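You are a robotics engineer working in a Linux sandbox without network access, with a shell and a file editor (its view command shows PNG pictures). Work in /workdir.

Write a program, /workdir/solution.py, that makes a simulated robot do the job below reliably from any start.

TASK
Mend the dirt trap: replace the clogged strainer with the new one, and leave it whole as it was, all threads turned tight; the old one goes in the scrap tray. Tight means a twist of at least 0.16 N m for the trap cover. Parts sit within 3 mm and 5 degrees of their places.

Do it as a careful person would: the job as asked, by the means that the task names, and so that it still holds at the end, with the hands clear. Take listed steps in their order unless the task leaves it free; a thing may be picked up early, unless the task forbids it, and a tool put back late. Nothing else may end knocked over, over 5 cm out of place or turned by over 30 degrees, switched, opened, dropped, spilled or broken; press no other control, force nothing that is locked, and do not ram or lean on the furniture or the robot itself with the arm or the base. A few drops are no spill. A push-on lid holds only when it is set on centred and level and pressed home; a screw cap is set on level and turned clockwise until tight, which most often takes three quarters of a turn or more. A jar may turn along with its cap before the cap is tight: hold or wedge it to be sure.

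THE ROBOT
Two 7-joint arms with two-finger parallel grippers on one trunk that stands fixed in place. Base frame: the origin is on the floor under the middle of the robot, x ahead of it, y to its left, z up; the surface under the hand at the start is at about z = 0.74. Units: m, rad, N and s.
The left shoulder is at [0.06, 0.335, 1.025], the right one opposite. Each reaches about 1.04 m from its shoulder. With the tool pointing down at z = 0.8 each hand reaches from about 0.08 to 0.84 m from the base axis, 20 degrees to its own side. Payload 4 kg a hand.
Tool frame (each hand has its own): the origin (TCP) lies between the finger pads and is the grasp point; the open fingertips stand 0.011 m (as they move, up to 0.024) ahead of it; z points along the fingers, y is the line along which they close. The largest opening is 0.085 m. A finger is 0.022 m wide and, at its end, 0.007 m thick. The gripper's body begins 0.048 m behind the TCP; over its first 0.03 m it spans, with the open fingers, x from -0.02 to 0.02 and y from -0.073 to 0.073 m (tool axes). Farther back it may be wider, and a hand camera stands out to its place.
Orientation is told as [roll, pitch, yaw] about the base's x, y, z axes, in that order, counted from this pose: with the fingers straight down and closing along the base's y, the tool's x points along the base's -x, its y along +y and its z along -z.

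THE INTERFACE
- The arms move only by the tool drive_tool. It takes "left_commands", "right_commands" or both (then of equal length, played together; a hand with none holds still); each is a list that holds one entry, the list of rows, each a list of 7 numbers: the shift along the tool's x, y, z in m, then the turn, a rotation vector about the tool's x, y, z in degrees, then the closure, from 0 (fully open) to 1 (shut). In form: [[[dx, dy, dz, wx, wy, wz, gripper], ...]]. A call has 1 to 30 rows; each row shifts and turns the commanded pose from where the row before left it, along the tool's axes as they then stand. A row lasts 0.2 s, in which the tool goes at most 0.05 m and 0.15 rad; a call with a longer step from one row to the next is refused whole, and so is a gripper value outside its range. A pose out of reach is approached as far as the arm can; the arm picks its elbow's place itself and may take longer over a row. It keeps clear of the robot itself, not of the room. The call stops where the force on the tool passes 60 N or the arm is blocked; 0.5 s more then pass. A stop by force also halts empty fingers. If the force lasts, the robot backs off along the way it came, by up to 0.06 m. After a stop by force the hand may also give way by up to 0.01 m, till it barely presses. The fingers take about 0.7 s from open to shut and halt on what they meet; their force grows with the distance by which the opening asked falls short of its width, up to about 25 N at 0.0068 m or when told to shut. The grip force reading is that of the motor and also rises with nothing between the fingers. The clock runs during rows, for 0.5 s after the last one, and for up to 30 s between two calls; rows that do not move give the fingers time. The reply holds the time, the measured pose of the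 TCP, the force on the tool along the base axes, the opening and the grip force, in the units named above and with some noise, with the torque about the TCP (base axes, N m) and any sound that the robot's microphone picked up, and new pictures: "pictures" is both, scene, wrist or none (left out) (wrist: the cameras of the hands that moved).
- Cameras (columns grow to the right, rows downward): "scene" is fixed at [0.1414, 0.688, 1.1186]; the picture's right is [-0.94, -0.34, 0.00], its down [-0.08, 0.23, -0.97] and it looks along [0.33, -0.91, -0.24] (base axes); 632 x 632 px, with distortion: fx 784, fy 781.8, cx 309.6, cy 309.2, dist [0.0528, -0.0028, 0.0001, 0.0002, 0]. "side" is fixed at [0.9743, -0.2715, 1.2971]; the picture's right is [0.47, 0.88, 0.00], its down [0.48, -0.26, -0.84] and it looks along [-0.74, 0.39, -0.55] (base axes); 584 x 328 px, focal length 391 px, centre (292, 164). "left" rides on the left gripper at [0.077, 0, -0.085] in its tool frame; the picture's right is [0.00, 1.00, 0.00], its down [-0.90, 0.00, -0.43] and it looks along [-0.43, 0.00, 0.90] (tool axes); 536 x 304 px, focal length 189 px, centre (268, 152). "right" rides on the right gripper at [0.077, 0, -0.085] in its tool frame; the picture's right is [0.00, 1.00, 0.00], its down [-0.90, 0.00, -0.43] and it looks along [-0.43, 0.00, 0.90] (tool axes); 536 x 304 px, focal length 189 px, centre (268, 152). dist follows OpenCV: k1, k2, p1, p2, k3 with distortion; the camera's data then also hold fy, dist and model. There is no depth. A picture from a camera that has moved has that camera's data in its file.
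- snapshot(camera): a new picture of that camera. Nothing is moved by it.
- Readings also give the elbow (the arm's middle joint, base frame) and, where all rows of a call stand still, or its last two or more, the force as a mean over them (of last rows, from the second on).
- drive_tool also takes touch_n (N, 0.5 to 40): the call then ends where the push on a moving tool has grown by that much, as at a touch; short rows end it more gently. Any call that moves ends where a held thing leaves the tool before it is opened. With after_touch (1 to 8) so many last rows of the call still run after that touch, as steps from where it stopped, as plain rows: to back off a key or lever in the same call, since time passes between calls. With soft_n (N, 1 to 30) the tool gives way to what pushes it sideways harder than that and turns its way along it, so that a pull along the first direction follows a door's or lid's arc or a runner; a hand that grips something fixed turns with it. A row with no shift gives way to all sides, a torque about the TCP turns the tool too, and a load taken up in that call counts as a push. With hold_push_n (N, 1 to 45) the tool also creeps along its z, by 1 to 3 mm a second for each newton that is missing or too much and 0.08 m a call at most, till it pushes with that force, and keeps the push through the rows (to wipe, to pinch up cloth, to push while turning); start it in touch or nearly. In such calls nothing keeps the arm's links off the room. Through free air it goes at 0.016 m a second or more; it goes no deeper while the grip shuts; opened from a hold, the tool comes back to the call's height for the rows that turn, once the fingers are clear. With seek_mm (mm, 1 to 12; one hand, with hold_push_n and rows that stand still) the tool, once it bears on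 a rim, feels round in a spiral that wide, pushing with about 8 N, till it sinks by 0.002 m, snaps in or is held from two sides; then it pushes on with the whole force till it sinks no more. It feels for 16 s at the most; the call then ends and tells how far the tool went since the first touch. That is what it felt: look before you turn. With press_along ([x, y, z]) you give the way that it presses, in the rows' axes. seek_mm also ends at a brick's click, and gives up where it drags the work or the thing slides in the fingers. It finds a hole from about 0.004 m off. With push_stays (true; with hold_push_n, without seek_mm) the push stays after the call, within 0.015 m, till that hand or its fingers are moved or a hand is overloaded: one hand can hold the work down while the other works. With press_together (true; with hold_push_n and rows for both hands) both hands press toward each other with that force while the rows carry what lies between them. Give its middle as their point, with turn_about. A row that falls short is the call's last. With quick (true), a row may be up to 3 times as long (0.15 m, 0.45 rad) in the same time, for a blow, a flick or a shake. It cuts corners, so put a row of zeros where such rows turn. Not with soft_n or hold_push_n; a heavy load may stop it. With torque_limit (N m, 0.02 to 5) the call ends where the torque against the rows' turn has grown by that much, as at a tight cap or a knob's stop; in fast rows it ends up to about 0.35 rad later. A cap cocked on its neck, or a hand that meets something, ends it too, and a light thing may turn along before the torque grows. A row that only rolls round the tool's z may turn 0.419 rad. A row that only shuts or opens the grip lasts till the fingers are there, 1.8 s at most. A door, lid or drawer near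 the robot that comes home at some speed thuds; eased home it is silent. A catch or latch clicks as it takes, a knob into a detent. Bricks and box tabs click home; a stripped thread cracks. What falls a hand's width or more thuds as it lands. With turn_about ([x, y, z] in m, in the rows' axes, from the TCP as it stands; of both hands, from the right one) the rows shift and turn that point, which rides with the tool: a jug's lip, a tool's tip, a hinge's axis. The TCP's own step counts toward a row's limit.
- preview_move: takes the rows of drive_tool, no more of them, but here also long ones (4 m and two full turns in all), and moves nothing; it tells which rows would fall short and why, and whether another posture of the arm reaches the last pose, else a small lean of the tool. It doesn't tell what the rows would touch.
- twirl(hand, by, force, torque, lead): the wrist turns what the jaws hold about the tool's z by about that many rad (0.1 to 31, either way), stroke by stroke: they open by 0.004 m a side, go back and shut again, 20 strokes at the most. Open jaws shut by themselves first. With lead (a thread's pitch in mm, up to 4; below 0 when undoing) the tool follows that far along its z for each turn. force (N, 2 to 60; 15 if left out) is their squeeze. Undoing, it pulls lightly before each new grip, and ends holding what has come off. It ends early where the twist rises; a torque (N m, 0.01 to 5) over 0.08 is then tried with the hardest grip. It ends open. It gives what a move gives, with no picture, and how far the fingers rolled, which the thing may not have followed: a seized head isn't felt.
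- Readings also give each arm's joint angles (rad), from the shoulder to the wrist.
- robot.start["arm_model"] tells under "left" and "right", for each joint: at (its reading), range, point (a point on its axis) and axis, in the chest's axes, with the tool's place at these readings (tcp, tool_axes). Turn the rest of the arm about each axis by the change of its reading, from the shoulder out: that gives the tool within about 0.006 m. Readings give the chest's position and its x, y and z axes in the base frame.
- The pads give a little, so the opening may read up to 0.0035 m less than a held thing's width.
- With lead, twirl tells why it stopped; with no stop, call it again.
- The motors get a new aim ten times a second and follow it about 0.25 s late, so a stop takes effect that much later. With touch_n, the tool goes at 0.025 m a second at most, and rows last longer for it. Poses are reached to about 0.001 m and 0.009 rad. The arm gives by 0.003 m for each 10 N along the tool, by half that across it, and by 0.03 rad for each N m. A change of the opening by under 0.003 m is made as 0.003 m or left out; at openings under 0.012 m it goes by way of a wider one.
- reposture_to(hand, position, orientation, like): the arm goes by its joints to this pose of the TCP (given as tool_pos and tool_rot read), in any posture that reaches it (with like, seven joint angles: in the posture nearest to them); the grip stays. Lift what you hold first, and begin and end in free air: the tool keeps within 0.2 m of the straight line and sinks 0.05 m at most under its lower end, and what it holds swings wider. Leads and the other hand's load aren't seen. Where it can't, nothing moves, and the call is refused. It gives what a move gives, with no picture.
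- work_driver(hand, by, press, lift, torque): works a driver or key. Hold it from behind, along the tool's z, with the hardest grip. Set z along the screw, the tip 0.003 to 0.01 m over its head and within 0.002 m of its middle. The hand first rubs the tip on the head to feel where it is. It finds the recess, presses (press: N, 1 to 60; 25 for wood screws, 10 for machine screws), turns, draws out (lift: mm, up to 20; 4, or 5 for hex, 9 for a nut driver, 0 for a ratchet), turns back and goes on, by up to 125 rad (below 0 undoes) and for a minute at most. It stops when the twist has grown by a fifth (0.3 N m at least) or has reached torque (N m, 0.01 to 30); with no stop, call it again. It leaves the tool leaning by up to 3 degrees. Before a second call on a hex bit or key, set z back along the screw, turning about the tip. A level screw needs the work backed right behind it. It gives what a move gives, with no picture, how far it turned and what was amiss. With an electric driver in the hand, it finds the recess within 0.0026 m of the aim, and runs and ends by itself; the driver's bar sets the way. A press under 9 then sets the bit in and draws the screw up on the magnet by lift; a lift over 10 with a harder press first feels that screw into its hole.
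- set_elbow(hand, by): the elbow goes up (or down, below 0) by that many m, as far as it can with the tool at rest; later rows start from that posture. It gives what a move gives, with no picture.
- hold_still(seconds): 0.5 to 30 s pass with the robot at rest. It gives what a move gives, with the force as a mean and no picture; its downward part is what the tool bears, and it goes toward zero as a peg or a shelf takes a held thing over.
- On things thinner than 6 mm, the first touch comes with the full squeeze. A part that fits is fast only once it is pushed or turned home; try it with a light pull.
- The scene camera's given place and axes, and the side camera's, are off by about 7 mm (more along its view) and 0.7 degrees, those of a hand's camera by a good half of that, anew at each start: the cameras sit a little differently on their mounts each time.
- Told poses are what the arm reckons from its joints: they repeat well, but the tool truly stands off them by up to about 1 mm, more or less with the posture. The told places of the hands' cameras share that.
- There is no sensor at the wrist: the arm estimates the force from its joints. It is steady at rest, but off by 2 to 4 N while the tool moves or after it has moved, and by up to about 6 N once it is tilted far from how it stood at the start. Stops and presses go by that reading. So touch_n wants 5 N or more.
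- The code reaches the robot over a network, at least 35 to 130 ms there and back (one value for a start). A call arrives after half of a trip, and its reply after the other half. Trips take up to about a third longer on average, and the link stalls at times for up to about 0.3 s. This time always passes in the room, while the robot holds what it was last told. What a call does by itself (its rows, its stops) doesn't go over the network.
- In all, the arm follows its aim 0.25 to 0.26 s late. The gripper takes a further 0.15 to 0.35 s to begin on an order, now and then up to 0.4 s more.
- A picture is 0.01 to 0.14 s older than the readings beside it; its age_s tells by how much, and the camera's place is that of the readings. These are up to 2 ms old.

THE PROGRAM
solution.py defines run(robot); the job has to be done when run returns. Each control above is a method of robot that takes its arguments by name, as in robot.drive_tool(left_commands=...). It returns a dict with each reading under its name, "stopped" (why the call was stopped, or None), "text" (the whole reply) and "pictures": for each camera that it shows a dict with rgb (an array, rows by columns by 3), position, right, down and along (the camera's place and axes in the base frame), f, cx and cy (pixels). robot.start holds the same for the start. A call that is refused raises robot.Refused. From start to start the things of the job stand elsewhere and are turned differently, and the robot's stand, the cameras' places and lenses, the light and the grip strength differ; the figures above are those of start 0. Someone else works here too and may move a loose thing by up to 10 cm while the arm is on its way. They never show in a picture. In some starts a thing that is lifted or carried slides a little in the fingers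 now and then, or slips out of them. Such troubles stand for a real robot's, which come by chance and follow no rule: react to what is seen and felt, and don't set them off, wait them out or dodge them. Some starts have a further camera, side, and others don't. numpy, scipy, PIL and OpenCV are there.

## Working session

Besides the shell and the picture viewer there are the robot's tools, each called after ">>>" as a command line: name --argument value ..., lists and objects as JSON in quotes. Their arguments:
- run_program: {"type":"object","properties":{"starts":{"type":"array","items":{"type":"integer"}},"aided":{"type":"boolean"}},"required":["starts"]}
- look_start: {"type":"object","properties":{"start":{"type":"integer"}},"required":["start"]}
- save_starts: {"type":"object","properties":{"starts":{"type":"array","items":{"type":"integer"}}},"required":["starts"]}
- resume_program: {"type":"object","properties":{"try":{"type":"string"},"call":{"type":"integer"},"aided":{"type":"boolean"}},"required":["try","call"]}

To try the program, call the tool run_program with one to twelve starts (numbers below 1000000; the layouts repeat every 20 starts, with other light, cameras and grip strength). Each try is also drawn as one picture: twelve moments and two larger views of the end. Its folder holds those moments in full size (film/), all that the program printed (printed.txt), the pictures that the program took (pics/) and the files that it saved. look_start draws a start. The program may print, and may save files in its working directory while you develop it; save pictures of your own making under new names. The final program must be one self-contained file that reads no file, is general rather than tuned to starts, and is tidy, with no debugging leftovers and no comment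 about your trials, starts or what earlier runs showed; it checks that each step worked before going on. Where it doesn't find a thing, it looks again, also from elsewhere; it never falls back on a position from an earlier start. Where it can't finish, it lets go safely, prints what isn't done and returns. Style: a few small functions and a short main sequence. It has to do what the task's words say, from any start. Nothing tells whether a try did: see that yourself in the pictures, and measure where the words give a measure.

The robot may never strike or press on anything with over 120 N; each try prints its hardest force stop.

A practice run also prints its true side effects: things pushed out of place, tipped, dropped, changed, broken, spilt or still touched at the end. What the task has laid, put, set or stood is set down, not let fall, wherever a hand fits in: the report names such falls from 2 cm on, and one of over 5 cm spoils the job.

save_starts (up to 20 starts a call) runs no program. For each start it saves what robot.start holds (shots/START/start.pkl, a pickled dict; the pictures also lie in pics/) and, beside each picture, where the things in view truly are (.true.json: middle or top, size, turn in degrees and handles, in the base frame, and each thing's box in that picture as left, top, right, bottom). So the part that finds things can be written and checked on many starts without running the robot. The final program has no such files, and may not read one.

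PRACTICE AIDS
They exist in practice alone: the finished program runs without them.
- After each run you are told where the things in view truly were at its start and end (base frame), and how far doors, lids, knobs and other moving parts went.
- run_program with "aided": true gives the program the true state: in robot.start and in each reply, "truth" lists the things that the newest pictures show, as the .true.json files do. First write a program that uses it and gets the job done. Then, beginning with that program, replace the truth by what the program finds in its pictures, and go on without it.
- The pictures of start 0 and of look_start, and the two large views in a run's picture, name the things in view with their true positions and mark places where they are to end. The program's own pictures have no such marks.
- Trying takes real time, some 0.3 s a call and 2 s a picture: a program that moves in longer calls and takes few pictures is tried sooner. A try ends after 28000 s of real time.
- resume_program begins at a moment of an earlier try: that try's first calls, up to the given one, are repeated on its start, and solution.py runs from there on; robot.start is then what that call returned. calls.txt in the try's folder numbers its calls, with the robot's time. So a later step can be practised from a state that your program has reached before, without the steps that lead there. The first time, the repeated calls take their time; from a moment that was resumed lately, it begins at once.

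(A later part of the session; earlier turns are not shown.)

View /workdir/pics/a.png

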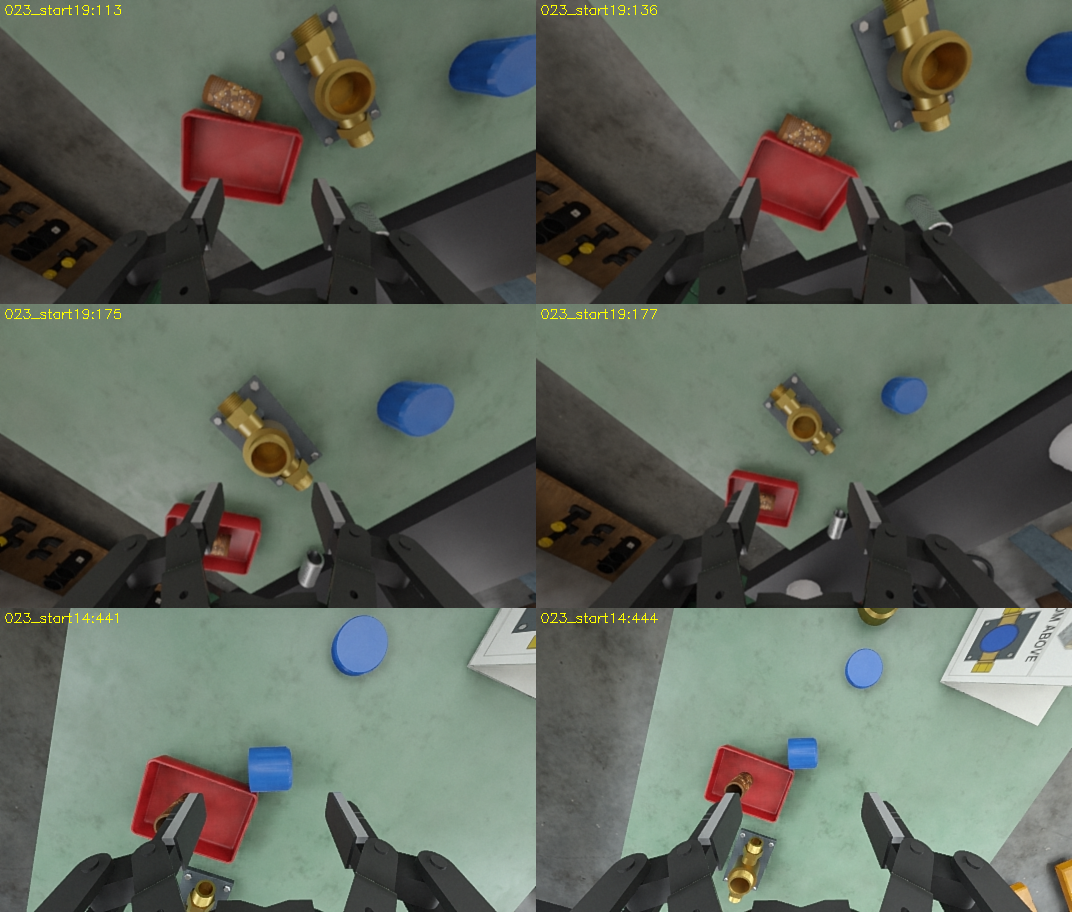

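```bash
cd /workdir && cat main.py
```

```text
"""Mend the dirt trap: cover off, clogged strainer to the scrap tray, new strainer in, cover on tight.

One arm does the job, guided by its hand camera. Lengths are in m, angles in rad, places in the base frame.
"""
from collections import namedtuple

import cv2
import numpy as np
from numpy.linalg import norm
from scipy.ndimage import map_coordinates
from scipy.optimize import least_squares
from scipy.spatial import KDTree
from scipy.spatial.transform import Rotation

BENCH = 0.74
LOW, HIGH = BENCH + 0.122, BENCH + 0.22  # heights for carrying and close looks, and for wide looks
SHUT = BENCH + 0.05  # foot of the cover when it is screwed home
PITCH = 0.002  # of the cover's thread
TWIST = 0.25  # N m, with a margin over the 0.16 that counts as tight
PINCH = 0.011  # from the TCP to the part of the pads that grips
LEVELS = BENCH + np.array([0, 0.03, 0.056])  # a place is bare where the bench shows through all of these
TRIES = 12

CIRCLE = np.array([[np.cos(a), np.sin(a)] for a in np.radians(range(0, 360, 5))])
GRID = np.mgrid[-0.4:0.4:0.004, -0.4:0.4:0.004].reshape(2, -1).T


def rings(*sizes):
    """Points on level circles, each given by its radius and height."""
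    return np.vstack([np.c_[radius * CIRCLE, np.full(len(CIRCLE), z)] for radius, z in sizes])


# grip: where the pads go, over its foot; seat: where its foot rests in the trap; body: its outline about its middle
Part = namedtuple("Part", "name colour radius height grip seat body")
COVER = Part("cover", "blue", 0.025, 0.044, 0.021, BENCH + 0.056,
             rings((0.0246, -0.022), (0.0246, 0.019), (0.0216, 0.022)))
OLD = Part("clogged strainer", "brown", 0.015, 0.056, 0.047, BENCH + 0.03, rings((0.014, -0.027), (0.014, 0.027)))
NEW = OLD._replace(name="new strainer", colour="silver", body=rings((0.0115, -0.027), (0.0115, 0.027)))
BORE = rings((0.0122, 0.0273))

# pose: "fitted" in the trap, "standing", "upturned" or "lying"; axis: the heading of a lying part
Sighting = namedtuple("Sighting", "misfit xy foot pose axis")


class Stuck(Exception):
    """The job cannot go on."""


class Mishap(Exception):
    """A part was missed or lost, so it has to be looked for again."""


def wrap(angle, period=2 * np.pi):
    return (angle + period / 2) % period - period / 2


def way(heading):
    return np.array([np.cos(heading), np.sin(heading)]).T


def height(part, seen):
    return 2 * part.radius if seen.pose == "lying" else part.height


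# ---------------------------------------------------------------- seeing

def outlines(mask):
    """The outer contours of a mask's blobs, largest first."""
    mask = cv2.morphologyEx(mask.astype(np.uint8), cv2.MORPH_OPEN, np.ones((3, 3)))
    contours = cv2.findContours(mask, cv2.RETR_LIST, cv2.CHAIN_APPROX_NONE)[0]
    return sorted((c[:, 0] for c in contours if cv2.contourArea(c, True) < -40), key=cv2.contourArea, reverse=True)


def extent(pixels):
    """How far an outline reaches in each direction of the picture."""
    return (pixels @ CIRCLE.T).max(axis=0)


class View:
    """A hand camera's picture, sorted into colours, with its geometry."""

    def __init__(self, picture, mount):
        self.picture, self.centre = picture, np.array([picture["cx"], picture["cy"]])
        self.remount(mount)
        rgb = cv2.GaussianBlur(picture["rgb"].astype(np.float32), (0, 0), 0.6)
        hue, sat, val = cv2.split(cv2.cvtColor(rgb, cv2.COLOR_RGB2HSV))
        green = (hue > 70) & (hue < 185) & (sat > 0.06)
        usual_sat, usual_val = (np.median(x[green] if green.any() else x) for x in (sat, val))
        val = val / usual_val
        green &= (sat > 0.45 * usual_sat) & (val > 0.5)
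        bench = np.zeros(green.shape, np.uint8)
        for blob in outlines(green)[:1]:
            cv2.fillConvexPoly(bench, cv2.convexHull(blob), 1)
        self.masks = dict(green=green, bench=bench, black=val < 0.25, dark=val < 0.4, bright=val > 0.75,
                          blue=(abs(hue - 220) < 25) & (sat > 0.28),
                          red=(abs(hue - 178) > 170) & (sat > 0.25) & (val > 0.4),
                          brown=(abs(hue - 23) < 12) & (sat > 0.25),
                          silver=(bench > 0) & ~green & (sat < 0.2) & (val > 0.65))

    def remount(self, mount):
        """Corrects the camera's told place by a shift and a turn in its own axes."""
        axes = np.array([self.picture[name] for name in ("right", "down", "along")]).T
        self.eye = self.picture["position"] + axes @ mount[:3]
        self.axes = axes @ Rotation.from_rotvec(mount[3:6]).as_matrix()
        return self

    def pixels(self, points):
        seen = (points - self.eye) @ self.axes
        return self.centre + self.picture["f"] * seen[:, :2] / np.maximum(seen[:, 2:], 1e-3)

    def unproject(self, pixel, z):
        ray = self.axes @ np.r_[(pixel - self.centre) / self.picture["f"], 1]
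        return self.eye + ray * (z - self.eye[2]) / ray[2]

    def shows(self, colour, places, z):
        pixels = self.pixels(np.c_[places, np.full(len(places), z)])
        return map_coordinates(self.masks[colour], pixels.T[::-1], order=0) > 0

    def share(self, colour, xy, z, radius):
        """The share of a level circle that shows this colour."""
        return self.shows(colour, xy + radius * CIRCLE, z).mean()

    def clearance(self, places, colour, heights):
        """How far places are from anything that does not show this colour at these heights."""
        grid = self.eye[:2] + GRID
        free = np.all([self.shows(colour, grid, z) for z in heights], axis=0)
        return KDTree(grid[~free]).query(places)[0]

    def overlook(self, xy):
        """Counts the patch that a loose part covers as bare bench."""
        patch = self.pixels(rings((0.038, BENCH), (0.038, BENCH + 0.06)) + [*xy, 0])
        cv2.fillConvexPoly(self.masks["green"].view(np.uint8), cv2.convexHull(patch.astype(np.int32)), 1)


def match(view, blob, shape, start, ways=np.eye(3)[:2], axis=None):
    """Slides a shape along two ways, and turns a lying one, till it covers a blob: misfit, middle, axis."""
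    def gaps(x):
        body = shape if axis is None else Rotation.from_euler("yz", [np.pi / 2, axis + x[3]]).apply(shape)
        return np.r_[extent(view.pixels(body + start + x[:2] @ ways)) + x[2] - seen, 3 * x[2]]

    seen, size = extent(blob), np.ptp(blob, axis=0).mean()
    if abs(gaps(np.zeros(4)).mean()) > 0.15 * size:
        return np.inf, start, axis
    best = least_squares(gaps, np.zeros(4), x_scale=[1e-3, 1e-3, 1, 0.05], max_nfev=30)
    return best.fun.std() / (0.5 + 0.012 * size), start + best.x[:2] @ ways, (axis or 0) + best.x[3]


def on_end(view, part, trap):
    """Sightings of a part on its end: the cover by its outline, a strainer by its bore and its rim's colour."""
    shape, colours = (part.body, ["blue"]) if part is COVER else (BORE, ["black", "dark"])
    x, y = trap - view.eye[:2]
    up_and_across = np.array([[0, 0, 1], [-y, x, 0] / np.hypot(x, y)])
    for blob in (blob for colour in colours for blob in outlines(view.masks[colour])):
        misfit, middle, _ = match(view, blob, shape, np.r_[trap, part.seat + part.height / 2], up_and_across)
        foot, pose = middle[2] - part.height / 2, "fitted"
        if misfit > 1.5 or norm(middle[:2] - trap) > 0.006 or not -0.012 < foot - part.seat < 0.036:
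            start = view.unproject(blob.mean(axis=0), BENCH + part.height / 2 + shape[:, 2].mean())
            misfit, middle, _ = match(view, blob, shape, np.r_[start[:2], BENCH + part.height / 2])
            foot, pose = BENCH, "standing"
        xy, top = middle[:2], foot + part.height
        brown, dark = view.share("brown", xy, top, 0.013), view.share("dark", xy, top, 0.0138)
        if part is COVER:
            yield Sighting(misfit, xy, foot, pose if view.share("bright", xy, top, 0.01) > 0.6 else "upturned", 0)
        elif brown > 0.45 if part is OLD else brown < 0.2 and dark < 0.35:
            yield Sighting(misfit, xy, foot, pose, 0)


def on_side(view, part, trap):
    """Sightings of a lying part. The trap's mouth, which is brown too, is left out."""
    mouth = view.pixels(np.array([[*trap, COVER.seat]]))[0]
    for blob in outlines(view.masks[part.colour]):
        if cv2.pointPolygonTest(cv2.convexHull(blob), mouth, False) < 0:
            start = view.unproject(blob.mean(axis=0), BENCH + part.radius)
            for axis in np.radians(range(0, 180, 45)):
                misfit, middle, axis = match(view, blob, part.body, start, axis=axis)
                yield Sighting(misfit / 1.3, middle[:2], BENCH, "lying", axis)


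def sight(view, part, trap):
    """The best sighting of a part over the bench or the tray, or None."""
    found = [seen for seen in (*on_end(view, part, trap), *on_side(view, part, trap)) if seen.misfit < 1
             and view.share("bench", seen.xy, BENCH, 0.03) + view.share("red", seen.xy, BENCH, 0.03) > 0.4]
    return min(found, key=lambda seen: seen.misfit, default=None)


# ---------------------------------------------------------------- moving

def tool_axes(pose):
    return Rotation.from_euler("xyz", pose[3:] + [0, 0, np.pi]).as_matrix() @ np.diag([-1, 1, -1])


def tcp(pose):
    return pose[:3] - PINCH * tool_axes(pose)[:, 2]


class Hand:
    """One arm. A pose is the pinch's x, y, z, its lean to the right and ahead, and the camera's heading."""

    def __init__(self, robot, side):
        self.robot, self.side, self.reply = robot, side, robot.start
        self.sign = 1 if side == "right" else -1
        self.shoulder = np.array([0.06, -0.335 * self.sign])
        self.mount, self.closure, self.width, self.aim = np.zeros(6), 0.0, 0.0, self.pose()

    def read(self, name):
        return self.reply[f"{self.side}_{name}"]

    def outward(self, place):
        x, y = place[:2] - self.shoulder
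        return np.arctan2(y, x)

    def reach(self, places):
        return norm(places - self.shoulder, axis=-1)

    def lean_for(self, xy, heading):
        """The outward lean that brings a far place within reach."""
        ahead, right = np.clip((self.reach(xy) - 0.69) / 0.3, 0, 0.6) * way(heading - self.outward(xy))
        return right, ahead

    def pose(self):
        pose = np.r_[self.read("tool_pos"), self.read("tool_rot")]
        wrist = self.outward(pose) + self.sign * self.read("joint angles")[6]
        pose[5] = wrist + wrap(pose[5] - np.pi - wrist)
        pose[:3] += PINCH * tool_axes(pose)[:, 2]
        return pose

    def swing_to(self, x, y, z):
        """Goes by the joints to a posture with the wrist in the middle of its range."""
        heading = self.outward(np.array([x, y]))
        self.reply = self.robot.reposture_to(hand=self.side, position=[x, y, z + PINCH],
                                             orientation=[0, 0, wrap(heading + np.pi)],
                                             like=[self.sign * heading, 0.7, 0, 1.5, 0, 1.0, 0])
        self.aim = self.pose()

    def drive(self, rows, **options):
        rows = [[*map(float, row), self.closure] for row in rows]
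        self.reply = self.robot.drive_tool(**{f"{self.side}_commands": [rows]}, **options)
        return not self.reply["stopped"] and "out of reach" not in self.reply["text"]

    def move(self, xy=None, z=None, heading=None, lean=None, step=0.03, turn=0.14, **options):
        """Moves straight to a place, or through several, keeping what is not given. Tells whether it got there."""
        goals, path, rows = np.tile(self.aim, (np.size(z), 1)), [self.aim], []
        for columns, value in ((slice(2), xy), (2, z), (slice(3, 5), lean), (5, heading)):
            goals[:, columns] = goals[:, columns] if value is None else value
        for goal in goals:
            gap = abs(goal - path[-1])
            path += [*np.linspace(path[-1], goal, int(max(norm(gap[:3]) / step, gap[3:].sum() / turn)) + 2)[1:]]
        for a, b in zip(path, path[1:]):
            spin = Rotation.from_matrix(tool_axes(a).T @ tool_axes(b)).as_rotvec(degrees=True)
            rows.append(np.r_[(tcp(b) - tcp(a)) @ tool_axes(a), spin])
        arrived = all(self.drive(rows[first:first + 30], **options) for first in range(0, len(rows), 30))
        trust = 1 if not arrived else 0.4 if self.closure < 1 else 0  # in the reading, against the goal
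        self.aim = path[-1] + trust * (self.pose() - path[-1])
        return arrived

    def carry(self, *goal, **options):
        arrived = self.move(*goal, **options)
        self.check()
        return arrived

    def check(self):
        if abs(self.read("grip_width") - self.width) > 0.005 or "left the tool" in self.reply["text"]:
            raise Mishap("is not in the fingers")

    def open(self, width, slack=0.028):
        """Opens for a thing of this width."""
        self.width, self.closure = width, max(0.0, 1 - (width + slack) / 0.085)
        self.drive(np.zeros((1, 6)))

    def shut(self):
        self.closure = 1.0
        self.drive(np.zeros((1, 6)))
        self.check()

    def let_go(self):
        """Sets down what is held, if it does not rest yet, then opens and draws up."""
        if self.closure == 1 and self.read("grasp_force") > 10 and self.read("grip_width") > 0.01:
            self.move(z=BENCH + 0.015, step=0.002, touch_n=6)
        self.release()

    def release(self):
        self.open(self.width)
        self.move(z=max(LOW, self.aim[2]), step=0.015)

    def view(self):
        return View(self.robot.snapshot(camera=self.side)["pictures"][self.side], self.mount)

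    def look(self, xy, z, twist=0.0):
        heading = self.outward(xy) + twist
        self.move(xy, z, heading, self.lean_for(xy, heading))
        return self.view()

    def looks(self, near, heights=(LOW, HIGH)):
        """Views of a place and their twists: from above, turned both ways, then from all around."""
        poses = [(near, z, 0) for z in heights] + [(near, HIGH, twist) for twist in (1.6, -1.6, 2.6)]
        poses += [(near + 0.2 * side, HIGH, twist) for twist in (0, 1.6) for side in CIRCLE[::12]]
        for xy, z, twist in poses:
            if xy is near or (xy[0] > 0.24 and 0.27 < self.reach(xy) < 0.78):
                yield self.look(xy, z, twist), twist


# ---------------------------------------------------------------- the trap

def spot_trap(view):
    """Misfit and place of the blue blob that is most like the cover on the trap."""
    middle = SHUT + COVER.height / 2
    fits = [match(view, blob, COVER.body, view.unproject(blob.mean(axis=0), middle))
            for blob in outlines(view.masks["blue"] & (view.masks["bench"] > 0))]
    return min(((misfit, place[:2]) for misfit, place, _ in fits), key=lambda fit: fit[0], default=(np.inf, None))


def calibrate(hand, xy):
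    """Finds the trap's axis and the camera's true mount together, from views of the cover on all sides."""
    def gaps(x):
        fit = [extent(view.remount(x).pixels(body + [*x[6:8], 0])) + x[8] - seen for view, seen in covers]
        return np.r_[np.concatenate(fit) / 0.4, x[:6] / [0.003, 0.003, 0.006, 0.006, 0.006, 0.006]]

    body, covers = COVER.body + [0, 0, SHUT + COVER.height / 2], []
    for z, twist in ((HIGH, 0), (LOW, 1.8), (LOW, 0), (LOW, -1.8)):
        view = hand.look(xy, z, twist)
        expected = view.pixels(body + [*xy, 0]).mean(axis=0)
        covers += [(view, extent(blob)) for blob in outlines(view.masks["blue"])
                   if cv2.pointPolygonTest(blob, expected, False) > 0][:1]
    if len(covers) == 4:
        best = least_squares(gaps, np.r_[np.zeros(6), xy, 0], loss="soft_l1", x_scale=[1e-3] * 8 + [1])
        if abs(best.fun).mean() < 2.5:
            hand.mount = best.x[:6]
            return best.x[6:8]
    return None


def find_trap(robot):
    """Parks the farther arm and returns the job for the nearer one."""
    hands = [Hand(robot, side) for side in ("left", "right")]
    views = [View(robot.start["pictures"][hand.side], hand.mount) for hand in hands]
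    misfit, xy = min(map(spot_trap, views), key=lambda fit: fit[0])
    if misfit > 2:
        xy = np.mean([hand.aim[:2] for hand in hands], axis=0)
    hand, other = sorted(hands, key=lambda hand: hand.reach(xy))
    other.swing_to(0.36, -0.45 * other.sign, 1.05)
    hand.swing_to(*xy.tolist(), HIGH)
    for view, _ in hand.looks(xy, [HIGH]):
        misfit, xy = spot_trap(view)
        trap = calibrate(hand, xy) if misfit < 2 else None
        if trap is not None:
            return Job(hand, trap)
    raise Stuck("the trap is not to be seen")


# ---------------------------------------------------------------- the job

class Job:
    def __init__(self, hand, trap):
        self.hand, self.trap, self.places = hand, trap, {}

    def search(self, part):
        """Looks for a part, first where it was last, and ends close above it: its sighting and that view."""
        hand = self.hand
        for view, twist in hand.looks(self.places.get(part.name, self.trap)):
            for _ in range(5):
                seen = sight(view, part, self.trap)
                if seen is None or hand.reach(seen.xy) > 0.92:
                    break
                if norm(np.r_[seen.xy, LOW] - hand.aim[:3]) < 0.01:
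                    self.places[part.name] = seen.xy
                    return seen, view
                view = hand.look(seen.xy, LOW, twist)
        return None

    def straighten(self, part):
        """Nudges a part that may hang askew in the trap's mouth back to the axis, so that it sinks home."""
        hand = self.hand
        hand.open(0.085)
        for twist in (1.57, 0.79, 0, -0.79):
            hand.move(self.trap, LOW, hand.outward(self.trap) + twist, (0, 0))
            hand.move(self.trap, part.seat + part.grip + 0.012, step=0.005, touch_n=10)
            hand.open(2 * part.radius, slack=0.003)
            hand.open(0.085)
            hand.move(z=LOW)
        self.places[part.name] = self.trap

    def find(self, part):
        found = self.search(part)
        if not found:
            self.straighten(part)
            found = self.search(part)
        if not found:
            raise Stuck(f"the {part.name} is not to be seen within reach")
        return found

    def bare_place(self, near, seen):
        """A roomy place on the bench within easy reach. A part that is to go there is not in its own way."""
        for view, _ in self.hand.looks(near, [HIGH]):
            if seen.pose != "fitted":
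                view.overlook(seen.xy)
            places = view.eye[:2] + GRID
            room = view.clearance(places, "green", LEVELS)
            fit = (room > 0.08) & (abs(self.hand.reach(places) - 0.5) < 0.12)
            if fit.any():
                return places[fit][(np.minimum(room, 0.13) - 0.3 * norm(places - near, axis=1))[fit].argmax()]
        raise Stuck("there is no bare place on the bench")

    def tray_place(self, near):
        """The middle of what shows of the tray."""
        for view, _ in self.hand.looks(near, [HIGH]):
            places = view.eye[:2] + GRID
            fit = (view.clearance(places, "red", [BENCH + 0.02]) > 0.03) & (self.hand.reach(places) < 0.9)
            if fit.any():
                return places[fit].mean(axis=0)
        raise Stuck("the tray is not to be seen within reach")

    def choose_grip(self, part, seen, view, leaning):
        """The heading and width of the grip that leaves the fingers most room. A lying part may go by its ends."""
        outward, width = self.hand.outward(seen.xy), 2 * part.radius
        if seen.pose == "lying":
            grips = [(wrap(seen.axis - outward, np.pi), width),
                     (wrap(seen.axis - outward + np.pi / 2, np.pi), part.height)]
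        else:
            grips = [(twist, width) for twist in sorted(np.linspace(-1.5, 1.5, 11), key=abs)]

        def room(grip):
            finger = (grip[1] / 2 + 0.03) * way(outward + grip[0] + np.pi / 2)
            return min(0.016, *view.clearance(seen.xy + [finger, -finger], "green", LEVELS[1:2]))

        twist, width = grips[0] if seen.pose == "fitted" or (leaning and seen.pose != "lying") else max(grips, key=room)
        return outward + twist, width

    def take(self, part, seen, view, place):
        """Grips a part from above, watching that it stays put. Returns the grip's height over its foot."""
        hand, farthest = self.hand, max(seen.xy, place, key=self.hand.reach)
        grip = max(part.radius, 0.019) if seen.pose == "lying" else part.grip
        heading, width = self.choose_grip(part, seen, view, any(hand.lean_for(farthest, 0)))
        hand.open(width)
        hand.move(seen.xy, LOW, heading, hand.lean_for(farthest, heading))
        hand.move(seen.xy, seen.foot + height(part, seen) + 0.025, step=0.005, touch_n=10)
        again = seen.pose == "standing" and sight(hand.view(), part, self.trap) or seen
        if norm(again.xy - seen.xy) > 0.005:
            raise Mishap("has moved")
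        hand.move(again.xy)
        hand.move(again.xy, seen.foot + grip, step=0.005, touch_n=10)
        hand.shut()
        return hand.pose()[2] - seen.foot

    def unscrew(self, seen):
        """Turns the cover back stroke by stroke until it comes along with a light pull."""
        hand, outward, z = self.hand, self.hand.outward(self.trap), seen.foot + COVER.grip
        hand.open(2 * COVER.radius)
        hand.move(self.trap, LOW, outward - 1.4, (0, 0))
        for _ in range(12):
            hand.move(self.trap, z, lean=(0, 0), step=0.01)
            hand.shut()
            z = min(z + 2.8 * PITCH / (2 * np.pi), COVER.seat + COVER.grip)
            hand.carry(z=z, heading=outward + 1.4, turn=0.3)
            before = hand.pose()[2]
            hand.carry(z=z + 0.004)
            if hand.pose()[2] - before > 0.0015:
                return COVER.grip
            hand.move(z=z)
            hand.open(2 * COVER.radius)
            hand.move(heading=outward - 1.4, turn=0.3)
        raise Stuck("the cover does not come off")

    def lower(self, z):
        """Lowers the held part until it rests, and tells whether that is at about this height of the pinch."""
        hand = self.hand
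        hand.carry(z=z + 0.012, step=0.005, touch_n=8)
        for attempt in range(3):
            touched = not hand.carry(z=z - 0.008, step=0.002, touch_n=6)
            if hand.pose()[2] < z + 0.003:
                break
            if attempt == 1 and norm(hand.aim[:2] - self.trap) < 0.01:
                hand.drive(np.zeros((5, 6)), hold_push_n=8, seek_mm=6)
                hand.aim = hand.pose()
        return touched and hand.pose()[2] < z + 0.012

    def shift(self, part, seen, place, floor, turn=0.0):
        """Carries a part to a place, low wherever the bench is bare. It goes back if it does not sit there."""
        hand = self.hand
        view = hand.look((seen.xy + place) / 2, HIGH)
        if seen.pose != "fitted":
            view.overlook(seen.xy)
        screwed = part is COVER and seen.pose == "fitted" and floor == BENCH
        grip = self.unscrew(seen) if screwed else self.take(part, seen, view, place)
        xy = np.linspace(hand.aim[:2], place, int(norm(place - seen.xy) / 0.025) + 2)
        z = np.interp(view.clearance(xy, "green", LEVELS), [0.03, 0.06], [LOW, BENCH + height(part, seen) + 0.018])
        for xy, z, floor, turn in ((xy, z, floor, turn), (xy[::-1], z[::-1], seen.foot, -turn)):
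            hand.carry(z=z[0], step=0.02)
            hand.carry(xy, z)
            if turn:
                hand.carry(heading=hand.aim[5] + turn)
            if self.lower(floor + grip):
                break
        self.places[part.name] = hand.aim[:2]
        hand.release()

    def tip(self, part, seen):
        """Lays a fallen part out in the open, across the arm, then turns it a quarter turn with a leaning grip."""
        hand, place = self.hand, self.bare_place(seen.xy, seen)
        across = hand.outward(place) + hand.sign * np.pi / 2
        turn = wrap(across - seen.axis, np.pi) if seen.pose == "lying" else 0
        if norm(place - seen.xy) > 0.03 or abs(turn) > 0.3:
            return self.shift(part, seen, place, BENCH, turn)
        hand.open(2 * part.radius)
        hand.move(seen.xy, LOW, across - turn, (0, 0.87))
        hand.move(z=BENCH + max(height(part, seen) / 2, 0.019), step=0.005, touch_n=10)
        hand.shut()
        hand.carry(z=BENCH + 0.045)
        hand.carry(lean=(0, 0.87 - np.pi / 2))
        self.lower(BENCH + (part.height / 2 if seen.pose == "lying" else part.radius))
        hand.release()

    def arrived(self, part, goal, seen, view):
        if goal == "trap":
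            return seen.pose == "fitted" and seen.foot < part.seat + 0.004
        red, green = (view.share(colour, seen.xy, BENCH + 0.01, 0.024) for colour in ("red", "green"))
        return seen.pose != "fitted" and (goal == "bench" or red > 2 * green + 0.1)

    def bring(self, part, goal):
        """Brings a part from wherever it is to the "bench", the "tray" or the "trap"."""
        for _ in range(TRIES):
            seen, view = self.find(part)
            if self.arrived(part, goal, seen, view):
                return
            try:
                if goal == "bench":
                    self.shift(part, seen, self.bare_place(self.trap, seen), BENCH)
                elif goal == "tray":
                    self.shift(part, seen, self.tray_place(self.tray_place(self.trap)), BENCH + 0.004)
                elif seen.pose in ("lying", "upturned"):
                    self.tip(part, seen)
                else:
                    self.shift(part, seen, self.trap, part.seat)
            except Mishap as mishap:
                print(f"Trying again: the {part.name} {mishap}.")
                self.places[part.name] = self.hand.aim[:2]
                self.hand.let_go()
        raise Stuck(f"the {part.name} did not get to its place")

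    def tighten(self):
        """Screws the cover down until the twist is reached with the cover back at its first height."""
        hand, tight = self.hand, False
        for _ in range(6):
            seen, _ = self.find(COVER)
            if seen.pose != "fitted":
                self.bring(COVER, "trap")
            elif tight and seen.foot < SHUT + 0.002:
                return
            else:
                hand.move(self.trap, seen.foot + COVER.grip, hand.outward(self.trap), (0, 0), step=0.01)
                hand.move(self.trap, seen.foot + COVER.grip, hand.outward(self.trap), (0, 0))
                hand.reply = hand.robot.twirl(hand=hand.side, by=25, force=30, lead=1000 * PITCH, torque=TWIST)
                hand.aim, tight = hand.pose(), "rose to the torque" in hand.reply["text"]
                hand.release()
        raise Stuck("the cover does not tighten")


def run(robot):
    steps = [("take the cover off", lambda: job.bring(COVER, "bench")),
             ("put the clogged strainer in the scrap tray", lambda: job.bring(OLD, "tray")),
             ("fit the new strainer", lambda: job.bring(NEW, "trap")),
             ("set the cover on", lambda: job.bring(COVER, "trap")),
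             ("tighten the cover", lambda: job.tighten())]
    job = None
    try:
        job = find_trap(robot)
        while steps:
            steps[0][1]()
            steps.pop(0)
        print("The dirt trap is mended.")
    except (Stuck, robot.Refused) as trouble:
        print(f"Stopped: {trouble}. Not done: {'; '.join(name for name, _ in steps)}.")
    if job:
        job.hand.let_go()
        job.hand.move(z=HIGH)
```

```bash
cd /workdir && ls && cat spy.py stress.py L.sh S.sh pv.py && ls runs 2>/dev/null | tail
```

```text
L.sh
S.sh
base1.py
base2.py
base3.py
col.py
crop.py
crop2.py
dump.py
e1.py
exp1.py
exp2.py
hand1.py
lib0.py
lib1.py
lib2.py
logsheet.py
main.py
main_v1.py
masks.py
mont.py
pics
pv.py
runs
sheet.py
shots
showlog.py
sight1.py
solution.py
spy.py
start0
stress.py
t1.py
t2.py
t3.py
t4.pkl
t4.py
t5.py
t5.txt
t6.pkl
t6.py
t7.py
t8.py
tq.py
vis0.py


import pickle as _pk, builtins as _b
class Spy:
    def __init__(s, robot):
        s.r = robot; s.Refused = robot.Refused; s.start = robot.start; s.log = []; s.txt = []; s.T = {}; s.tag = ''; s.n = 0; s.last = robot.start
        s.note('start', {}, robot.start)
    def note(s, name, args, rep):
        if 'clock' in rep: s.last = rep
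        for x in rep.get('truth', []): s.T[x['name']] = x
        for k, p in rep.get('pictures', {}).items():
            s.log.append(dict(tag=s.tag, n=s.n, cam=k, pic=p, truth=dict(s.T), state={a: b for a, b in s.last.items() if a not in ('pictures', 'truth', 'text', 'arm_model')}))
        side = args.get('hand') or ('left' if 'left_commands' in args else 'right' if 'right_commands' in args else None)
        line = '%d %s %s %s' % (s.n, s.tag, name, {k: v for k, v in args.items() if 'commands' not in k and k not in ('hand', 'like', 'position', 'orientation')})
        if side and 'clock' in rep:
            g = lambda k: rep[side + '_' + k]
            line += ' t%s %s %s %s F%s Tz%s q%s w%s/%s' % (rep['clock'], side[0], g('tool_pos'), g('tool_rot'), g('contact_force'), g('ft_torque')[2], np.round(g('joint angles'), 1).tolist(), g('grip_width'), g('grasp_force'))
            extra = [x for x in rep['text'].split('\n') if not x.startswith(('left_', 'right_', 'clock', 'chest')) and 'joints allow' not in x and 'picture' not in x]
            if extra: line += '\n      ' + ' | '.join(extra)[:400]
        s.txt.append(line)
    def __getattr__(s, name):
        def call(**args):
            s.n += 1; rep = getattr(s.r, name)(**args); s.note(name, args, rep); return rep
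        return call
    def say(s, *a):
        s.txt.append('>>> ' + ' '.join(map(str, a)))
        if not str(a[0]).startswith('Trying') or 'DROP' not in globals(): _b.print(*a)
_run = run
_sight = sight
def sight(view, part, trap):
    s = _sight(view, part, trap)
    t = SPY.T.get({'cover': 'trap cover'}.get(part.name, part.name))
    SPY.txt.append('      SEE %s %s | true %s' % (part.name, s and (round(float(s.misfit), 2), np.round(s.xy, 4).tolist(), round(float(s.foot), 4), s.pose, round(float(s.axis), 2)), t and (t['centre'], t['foot_top_z'][0], t['tilt'])))
    return s
def _tagged(cls, name):
    f = getattr(cls, name)
    def g(self, *a, **k):
        SPY.txt.append('## %s %s' % (name, [x.name if isinstance(x, Part) else np.round(x, 4).tolist() if isinstance(x, (np.ndarray, float)) else x if isinstance(x, str) else '.' for x in a]))
        return f(self, *a, **k)
    setattr(cls, name, g)
for _n in ('search', 'straighten', 'bare_place', 'tray_place', 'take', 'unscrew', 'lower', 'shift', 'tip', 'bring', 'tighten'):
    if hasattr(Job, _n): _tagged(Job, _n)
def run(robot):
    spy = Spy(robot); globals()['print'] = spy.say; globals()['SPY'] = spy
    try: _run(spy)
    except Exception:
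        import traceback; spy.say(traceback.format_exc()[-400:])
    _pk.dump(spy.log, open('log.pkl', 'wb')); open('log.txt', 'w').write('\n'.join(spy.txt))

import random as _rnd
DROP = dict(armed=False)
_drive = Hand.drive
def _d(self, rows, **options):
    rows = list(rows)
    level = sum(np.hypot(r[0], r[1]) for r in rows)
    if DROP['armed'] and self.closure == 1 and not options and level > 0.05 and len(rows) > 3:
        DROP['armed'] = False
        k = _rnd.randrange(len(rows)) if DROP.get('where') is None else DROP['where'](len(rows))
        R = [[*map(float, r), 1.0 if i < k else 0.3] for i, r in enumerate(rows[:k + 3])]
        R = R + [[0.0] * 6 + [0.3]] * (k + 4 - len(R))
        self.reply = self.robot.drive_tool(**{f"{self.side}_commands": [R]})
        self.reply['text'] += ' left the tool'; self.reply['stopped'] = 'x'
        DROP['at'] = self.pose()[:3]
        return False
    return _drive(self, rows, **options)
Hand.drive = _d
_find = Job.find
def _f(self, part):
    try: r = _find(self, part)
    except Stuck: r = None
    SPY.snapshot(camera='scene') if 'at' in DROP else None
    t = SPY.T.get({'cover': 'trap cover'}.get(part.name, part.name)) or dict(centre=np.zeros(3), tilt=-1)
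    if 'at' in DROP:
        at = DROP.pop('at')
        print('DROP #%d %s from r%.3f z%.3f -> went %.3f, r%.3f z%.3f tilt %s; seen %s' % (SPY.n, part.name[:3], norm(at[:2] - self.trap), at[2], norm(t['centre'][:2] - at[:2]), norm(t['centre'][:2] - self.trap), t['centre'][2], t['tilt'], r and r[0].pose))
    if r is None: raise Stuck('%s not found %s' % (part.name, t['centre']))
    return r
Job.find = _f
def run(robot):
    job = find_trap(robot)
    plan = [(COVER, 'bench', 1), (OLD, 'tray', 1)] + [(NEW, 'trap', 1), (NEW, 'bench', 0)] * 1 + [(NEW, 'trap', 1)] + [(COVER, 'trap', 1), (COVER, 'bench', 1), (COVER, 'trap', 1)]
    for part, goal, drop in plan:
        DROP['armed'] = bool(drop)
        DROP['where'] = (lambda n: _rnd.randrange(max(0, n - 6), n - 1)) if goal == 'trap' else (lambda n: _rnd.randrange(0, 3))
        n = SPY.n
        try: job.bring(part, goal)
        except Stuck as e:
            print('STUCK', e, SPY.n); job.hand.let_go()
            if part is OLD and norm(SPY.T['clogged strainer']['centre'][:2] - job.trap) < 0.03: return
        if SPY.n - n > 110: print('   long', part.name, goal, n, SPY.n)
#!/bin/bash
# usage: L.sh run from to   (call numbers)
awk -v a=${2:-0} -v b=${3:-9999} '/^[0-9]+ /{n=$1} n>=a && n<=b' runs/$1/log.txt | grep -v ' snapshot ' | sed -E 's/drive_tool/D/; s/ \{\}//; s/stopped in row ([0-9]+) \((left|right) hand\): the force on the tool changed by as much.*/TOUCH row \1/; s/ Tz[-0-9.]+//' | cut -c1-${4:-220}
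#!/bin/bash
# outline of a log: S.sh run from to
awk -v a=${2:-0} -v b=${3:-9999} '/^[0-9]+ /{n=$1} n>=a && n<=b && !/^[0-9]+ /{print n": "$0}' runs/$1/log.txt | grep -v '## search\|## take\|## lower\|## bare_place\|## tray_place' | sed -E "s/stopped in row ([0-9]+) \((left|right) hand\): the force on the tool changed by as much.*/TOUCH/; s/'\.', //g; s/ +/ /g; s/ strainer//" | grep -v TOUCH | cut -c1-${4:-150}
# usage: pv.py cols scale run:callnumber ...   (hand pictures by call number)
import sys,pickle,cv2,numpy as np
cols=int(sys.argv[1]); s=float(sys.argv[2]); ims=[]; C={}
for a in sys.argv[3:]:
    d,n=a.split(':')
    if d not in C: C[d]=pickle.load(open('runs/%s/log.pkl'%d,'rb'))
    e=[e for e in C[d] if e['n']>=int(n) and e['cam'] in('left','right')][0]
    im=cv2.resize(e['pic']['rgb'][:,:,::-1],None,fx=s,fy=s,interpolation=cv2.INTER_AREA if s<1 else cv2.INTER_CUBIC).copy(); cv2.putText(im,'%s:%d'%(d,e['n']),(4,14),0,0.45,(0,255,255),1); ims.append(im)
while len(ims)%cols: ims.append(0*ims[0])
cv2.imwrite('pics/a.png',np.vstack([np.hstack(ims[k:k+cols]) for k in range(0,len(ims),cols)]))
021_start4
021_start6
021_start9
022_start6
023_start14
023_start15
023_start16
023_start17
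023_start18
023_start19
```

```bash
cd /workdir && ./S.sh 023_start19 0 200 170 | head -70; cat runs/023_start19/printed.txt | head -20; ls runs/023_start19
```

```text
12: ## bring ['cover', 'bench']
14: SEE cover (0.63, [0.42, 0.0106], 0.7903, 'fitted', 0.0) | true ([0.42, 0.01, 0.812], 0.79, 0)
16: ## shift ['cover', [0.3508, -0.1267], 0.74]
18: ## unscrew ['.']
68: >>> Trying again: the cover is not in the fingers.
72: SEE cover (0.83, [0.4205, 0.011], 0.7942, 'fitted', 0.0) | true ([0.42, 0.01, 0.818], 0.796, 0)
74: SEE cover (0.64, [0.4204, 0.0111], 0.7968, 'fitted', 0.0) | true ([0.42, 0.01, 0.818], 0.796, 0)
75: >>> DROP #75 cov from r0.044 z0.861 -> went 0.043, r0.001 z0.818 tilt 0; seen fitted
77: ## shift ['cover', [0.3504, -0.1263], 0.74]
79: ## unscrew ['.']
93: SEE cover (0.25, [0.3504, -0.1268], 0.74, 'standing', 0.0) | true ([0.35, -0.127, 0.762], 0.74, 0)
93: ## bring ['clogged', 'tray']
95: SEE clogged (0.49, [0.4204, 0.0111], 0.7716, 'fitted', 0.0) | true ([0.42, 0.01, 0.798], 0.77, 0)
99: ## shift ['clogged', [0.4078, 0.1369], 0.744]
109: >>> Trying again: the clogged is not in the fingers.
113: SEE clogged (0.54, [0.4685, 0.1025], 0.74, 'lying', 0.58) | true ([0.468, 0.101, 0.755], 0.736, 90)
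115: SEE clogged (0.48, [0.4665, 0.1024], 0.74, 'lying', 0.59) | true ([0.468, 0.101, 0.755], 0.736, 90)
116: >>> DROP #116 clo from r0.085 z0.862 -> went 0.056, r0.102 z0.755 tilt 90; seen lying
120: ## shift ['clogged', [0.4077, 0.1388], 0.744]
136: SEE clogged (0.65, [0.4091, 0.1391], 0.74, 'lying', 0.59) | true ([0.409, 0.138, 0.754], 0.736, 90)
140: ## shift ['clogged', [0.356, 0.1799], 0.744]
156: SEE clogged (0.34, [0.3561, 0.1806], 0.74, 'lying', 0.59) | true ([0.357, 0.179, 0.758], 0.74, 90)
156: ## bring ['new', 'trap']
158: SEE new (0.5, [0.2313, 0.0527], 0.74, 'standing', 0.0) | true ([0.235, 0.049, 0.768], 0.74, 0)
160: SEE new (0.46, [0.2354, 0.0507], 0.74, 'standing', 0.0) | true ([0.235, 0.049, 0.768], 0.74, 0)
160: ## shift ['new', [0.4202, 0.0109], 0.77]
166: SEE new (0.47, [0.236, 0.0518], 0.74, 'standing', 0.0) | true ([0.235, 0.049, 0.768], 0.74, 0)
171: >>> Trying again: the new is not in the fingers.
175: SEE new None | true ([0.204, 0.107, 0.755], 0.733, 89)
177: SEE new None | true ([0.204, 0.107, 0.755], 0.733, 89)
179: SEE new None | true ([0.204, 0.107, 0.755], 0.733, 89)
181: SEE new None | true ([0.204, 0.107, 0.755], 0.733, 89)
184: SEE new None | true ([0.204, 0.107, 0.755], 0.733, 89)
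186: SEE new None | true ([0.204, 0.107, 0.755], 0.733, 89)
188: SEE new None | true ([0.204, 0.107, 0.755], 0.733, 89)
190: SEE new None | true ([0.204, 0.107, 0.755], 0.733, 89)
192: SEE new None | true ([0.204, 0.107, 0.755], 0.733, 89)
194: SEE new None | true ([0.204, 0.107, 0.755], 0.733, 89)
196: SEE new None | true ([0.204, 0.107, 0.755], 0.733, 89)
198: SEE new None | true ([0.204, 0.107, 0.755], 0.733, 89)
200: SEE new None | true ([0.204, 0.107, 0.755], 0.733, 89)
DROP #75 cov from r0.044 z0.861 -> went 0.043, r0.001 z0.818 tilt 0; seen fitted
DROP #116 clo from r0.085 z0.862 -> went 0.056, r0.102 z0.755 tilt 90; seen lying
DROP #259 new from r0.001 z0.861 -> went 0.237, r0.237 z0.755 tilt 89; seen None
STUCK new strainer not found [0.204, 0.107, 0.755] 259
STUCK new strainer not found [0.204, 0.107, 0.755] 352
STUCK new strainer not found [0.204, 0.107, 0.755] 441
DROP #472 cov from r0.022 z0.863 -> went 0.213, r0.232 z0.762 tilt 180; seen upturned
DROP #556 cov from r0.044 z0.862 -> went 0.044, r0.001 z0.818 tilt 0; seen fitted
DROP #594 cov from r0.067 z0.862 -> went 0.050, r0.116 z0.762 tilt 0; seen standing
calls.txt
film
film.png
log.pkl
log.txt
pics
printed.txt
solution.py
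```

```bash
cd /workdir && for s in 14 16; do grep -n "DROP\|STUCK\|long" runs/023_start$s/printed.txt; done; ./S.sh 023_start14 50 140 170 | head -50;  ./S.sh 023_start16 50 140 170 | head -50
```

```text
1:DROP #79 cov from r0.085 z0.846 -> went 0.183, r0.249 z0.765 tilt 90; seen lying
2:DROP #104 clo from r0.070 z0.862 -> went 0.097, r0.167 z0.772 tilt 0; seen standing
3:DROP #215 new from r0.072 z0.862 -> went 0.641, r0.681 z0.015 tilt 90; seen None
4:STUCK new strainer not found [0.569, 0.641, 0.015] 215
5:   long new strainer trap 104 217
6:STUCK new strainer not found [0.569, 0.641, 0.015] 307
7:STUCK new strainer not found [0.569, 0.641, 0.015] 402
8:DROP #442 cov from r0.241 z0.809 -> went 0.122, r0.244 z0.765 tilt 90; seen lying
9:STUCK the cover did not get to its place 602
10:   long cover trap 404 604
11:DROP #629 cov from r0.170 z0.808 -> went 0.043, r0.127 z0.765 tilt 90; seen lying
1:DROP #75 cov from r0.069 z0.863 -> went 0.086, r0.155 z0.762 tilt 180; seen upturned
2:DROP #185 clo from r0.069 z0.862 -> went 0.364, r0.394 z0.028 tilt 180; seen None
3:STUCK clogged strainer not found [0.569, 0.293, 0.028] 185
4:   long clogged strainer tray 75 187
5:DROP #213 new from r0.043 z0.862 -> went 0.071, r0.095 z0.755 tilt 90; seen lying
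6:DROP #303 new from r0.072 z0.862 -> went 0.053, r0.103 z0.755 tilt 90; seen lying
7:DROP #423 cov from r0.024 z0.862 -> went 0.150, r0.163 z0.762 tilt 0; seen standing
8:DROP #548 cov from r0.070 z0.861 -> went 0.800, r0.867 z0.025 tilt 90; seen None
9:STUCK cover not found [1.128, -0.651, 0.025] 548
10:STUCK cover not found [1.128, -0.651, 0.025] 641
68: heard: thud
68: >>> Trying again: the cover is not in the fingers.
72: SEE cover None | true ([0.747, -0.141, 0.765], 0.733, 90)
74: SEE cover None | true ([0.747, -0.141, 0.765], 0.733, 90)
76: SEE cover (0.33, [0.7473, -0.139], 0.74, 'lying', 1.62) | true ([0.747, -0.141, 0.765], 0.733, 90)
78: SEE cover (0.2, [0.7472, -0.1398], 0.74, 'lying', 1.63) | true ([0.747, -0.141, 0.765], 0.733, 90)
79: >>> DROP #79 cov from r0.085 z0.846 -> went 0.183, r0.249 z0.765 tilt 90; seen lying
79: ## bring ['clogged', 'tray']
81: SEE clogged (0.35, [0.5203, -0.0386], 0.7718, 'fitted', 0.0) | true ([0.52, -0.04, 0.798], 0.77, 0)
87: ## shift ['clogged', [0.6774, 0.0066], 0.744]
97: >>> Trying again: the clogged is not in the fingers.
101: SEE clogged (0.23, [0.6787, 0.0194], 0.74, 'standing', 0.0) | true ([0.677, 0.018, 0.772], 0.744, 0)
103: SEE clogged (0.31, [0.6754, 0.0185], 0.74, 'standing', 0.0) | true ([0.677, 0.018, 0.772], 0.744, 0)
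104: >>> DROP #104 clo from r0.070 z0.862 -> went 0.097, r0.167 z0.772 tilt 0; seen standing
104: ## bring ['new', 'trap']
106: SEE new (0.46, [0.4112, 0.0572], 0.74, 'standing', 0.0) | true ([0.412, 0.055, 0.768], 0.74, 0)
108: SEE new (0.38, [0.4115, 0.056], 0.74, 'standing', 0.0) | true ([0.412, 0.055, 0.768], 0.74, 0)
108: ## shift ['new', [0.52, -0.0382], 0.77]
114: SEE new (0.25, [0.4114, 0.0559], 0.74, 'standing', 0.0) | true ([0.412, 0.055, 0.768], 0.74, 0)
119: >>> Trying again: the new is not in the fingers.
120: heard: thud
121: heard: thud
123: SEE new None | true ([0.569, 0.641, 0.015], -0.001, 90)
125: SEE new None | true ([0.569, 0.641, 0.015], -0.001, 90)
127: SEE new None | true ([0.569, 0.641, 0.015], -0.001, 90)
129: SEE new None | true ([0.569, 0.641, 0.015], -0.001, 90)
132: SEE new None | true ([0.569, 0.641, 0.015], -0.001, 90)
134: SEE new None | true ([0.569, 0.641, 0.015], -0.001, 90)
136: SEE new None | true ([0.569, 0.641, 0.015], -0.001, 90)
138: SEE new None | true ([0.569, 0.641, 0.015], -0.001, 90)
140: SEE new None | true ([0.569, 0.641, 0.015], -0.001, 90)
68: >>> Trying again: the cover is not in the fingers.
72: SEE cover (0.32, [0.5637, -0.2109], 0.74, 'upturned', 0.0) | true ([0.565, -0.21, 0.762], 0.74, 180)
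74: SEE cover (0.39, [0.5624, -0.2097], 0.74, 'upturned', 0.0) | true ([0.565, -0.21, 0.762], 0.74, 180)
75: >>> DROP #75 cov from r0.069 z0.863 -> went 0.086, r0.155 z0.762 tilt 180; seen upturned
75: ## bring ['clogged', 'tray']
77: SEE clogged (0.33, [0.469, -0.088], 0.7726, 'fitted', 0.0) | true ([0.47, -0.09, 0.798], 0.77, 0)
81: ## shift ['clogged', [0.6241, -0.0458], 0.744]
91: >>> Trying again: the clogged is not in the fingers.
93: heard: thud
95: SEE clogged None | true ([0.568, 0.292, 0.029], 0.0, 178)
97: SEE clogged None | true ([0.569, 0.293, 0.028], 0.0, 180)
99: SEE clogged None | true ([0.569, 0.293, 0.028], 0.0, 180)
101: SEE clogged None | true ([0.569, 0.293, 0.028], 0.0, 180)
104: SEE clogged None | true ([0.569, 0.293, 0.028], 0.0, 180)
106: SEE clogged None | true ([0.569, 0.293, 0.028], 0.0, 180)
108: SEE clogged None | true ([0.569, 0.293, 0.028], 0.0, 180)
110: SEE clogged None | true ([0.569, 0.293, 0.028], 0.0, 180)
112: SEE clogged None | true ([0.569, 0.293, 0.028], 0.0, 180)
114: SEE clogged None | true ([0.569, 0.293, 0.028], 0.0, 180)
116: SEE clogged None | true ([0.569, 0.293, 0.028], 0.0, 180)
118: SEE clogged (0.87, [1.2689, -0.1002], 0.74, 'lying', -0.23) | true ([0.569, 0.293, 0.028], 0.0, 180)
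120: SEE clogged None | true ([0.569, 0.293, 0.028], 0.0, 180)
122: SEE clogged None | true ([0.569, 0.293, 0.028], 0.0, 180)
124: SEE clogged None | true ([0.569, 0.293, 0.028], 0.0, 180)
126: SEE clogged None | true ([0.569, 0.293, 0.028], 0.0, 180)
128: SEE clogged None | true ([0.569, 0.293, 0.028], 0.0, 180)
128: ## straighten ['clogged']
```

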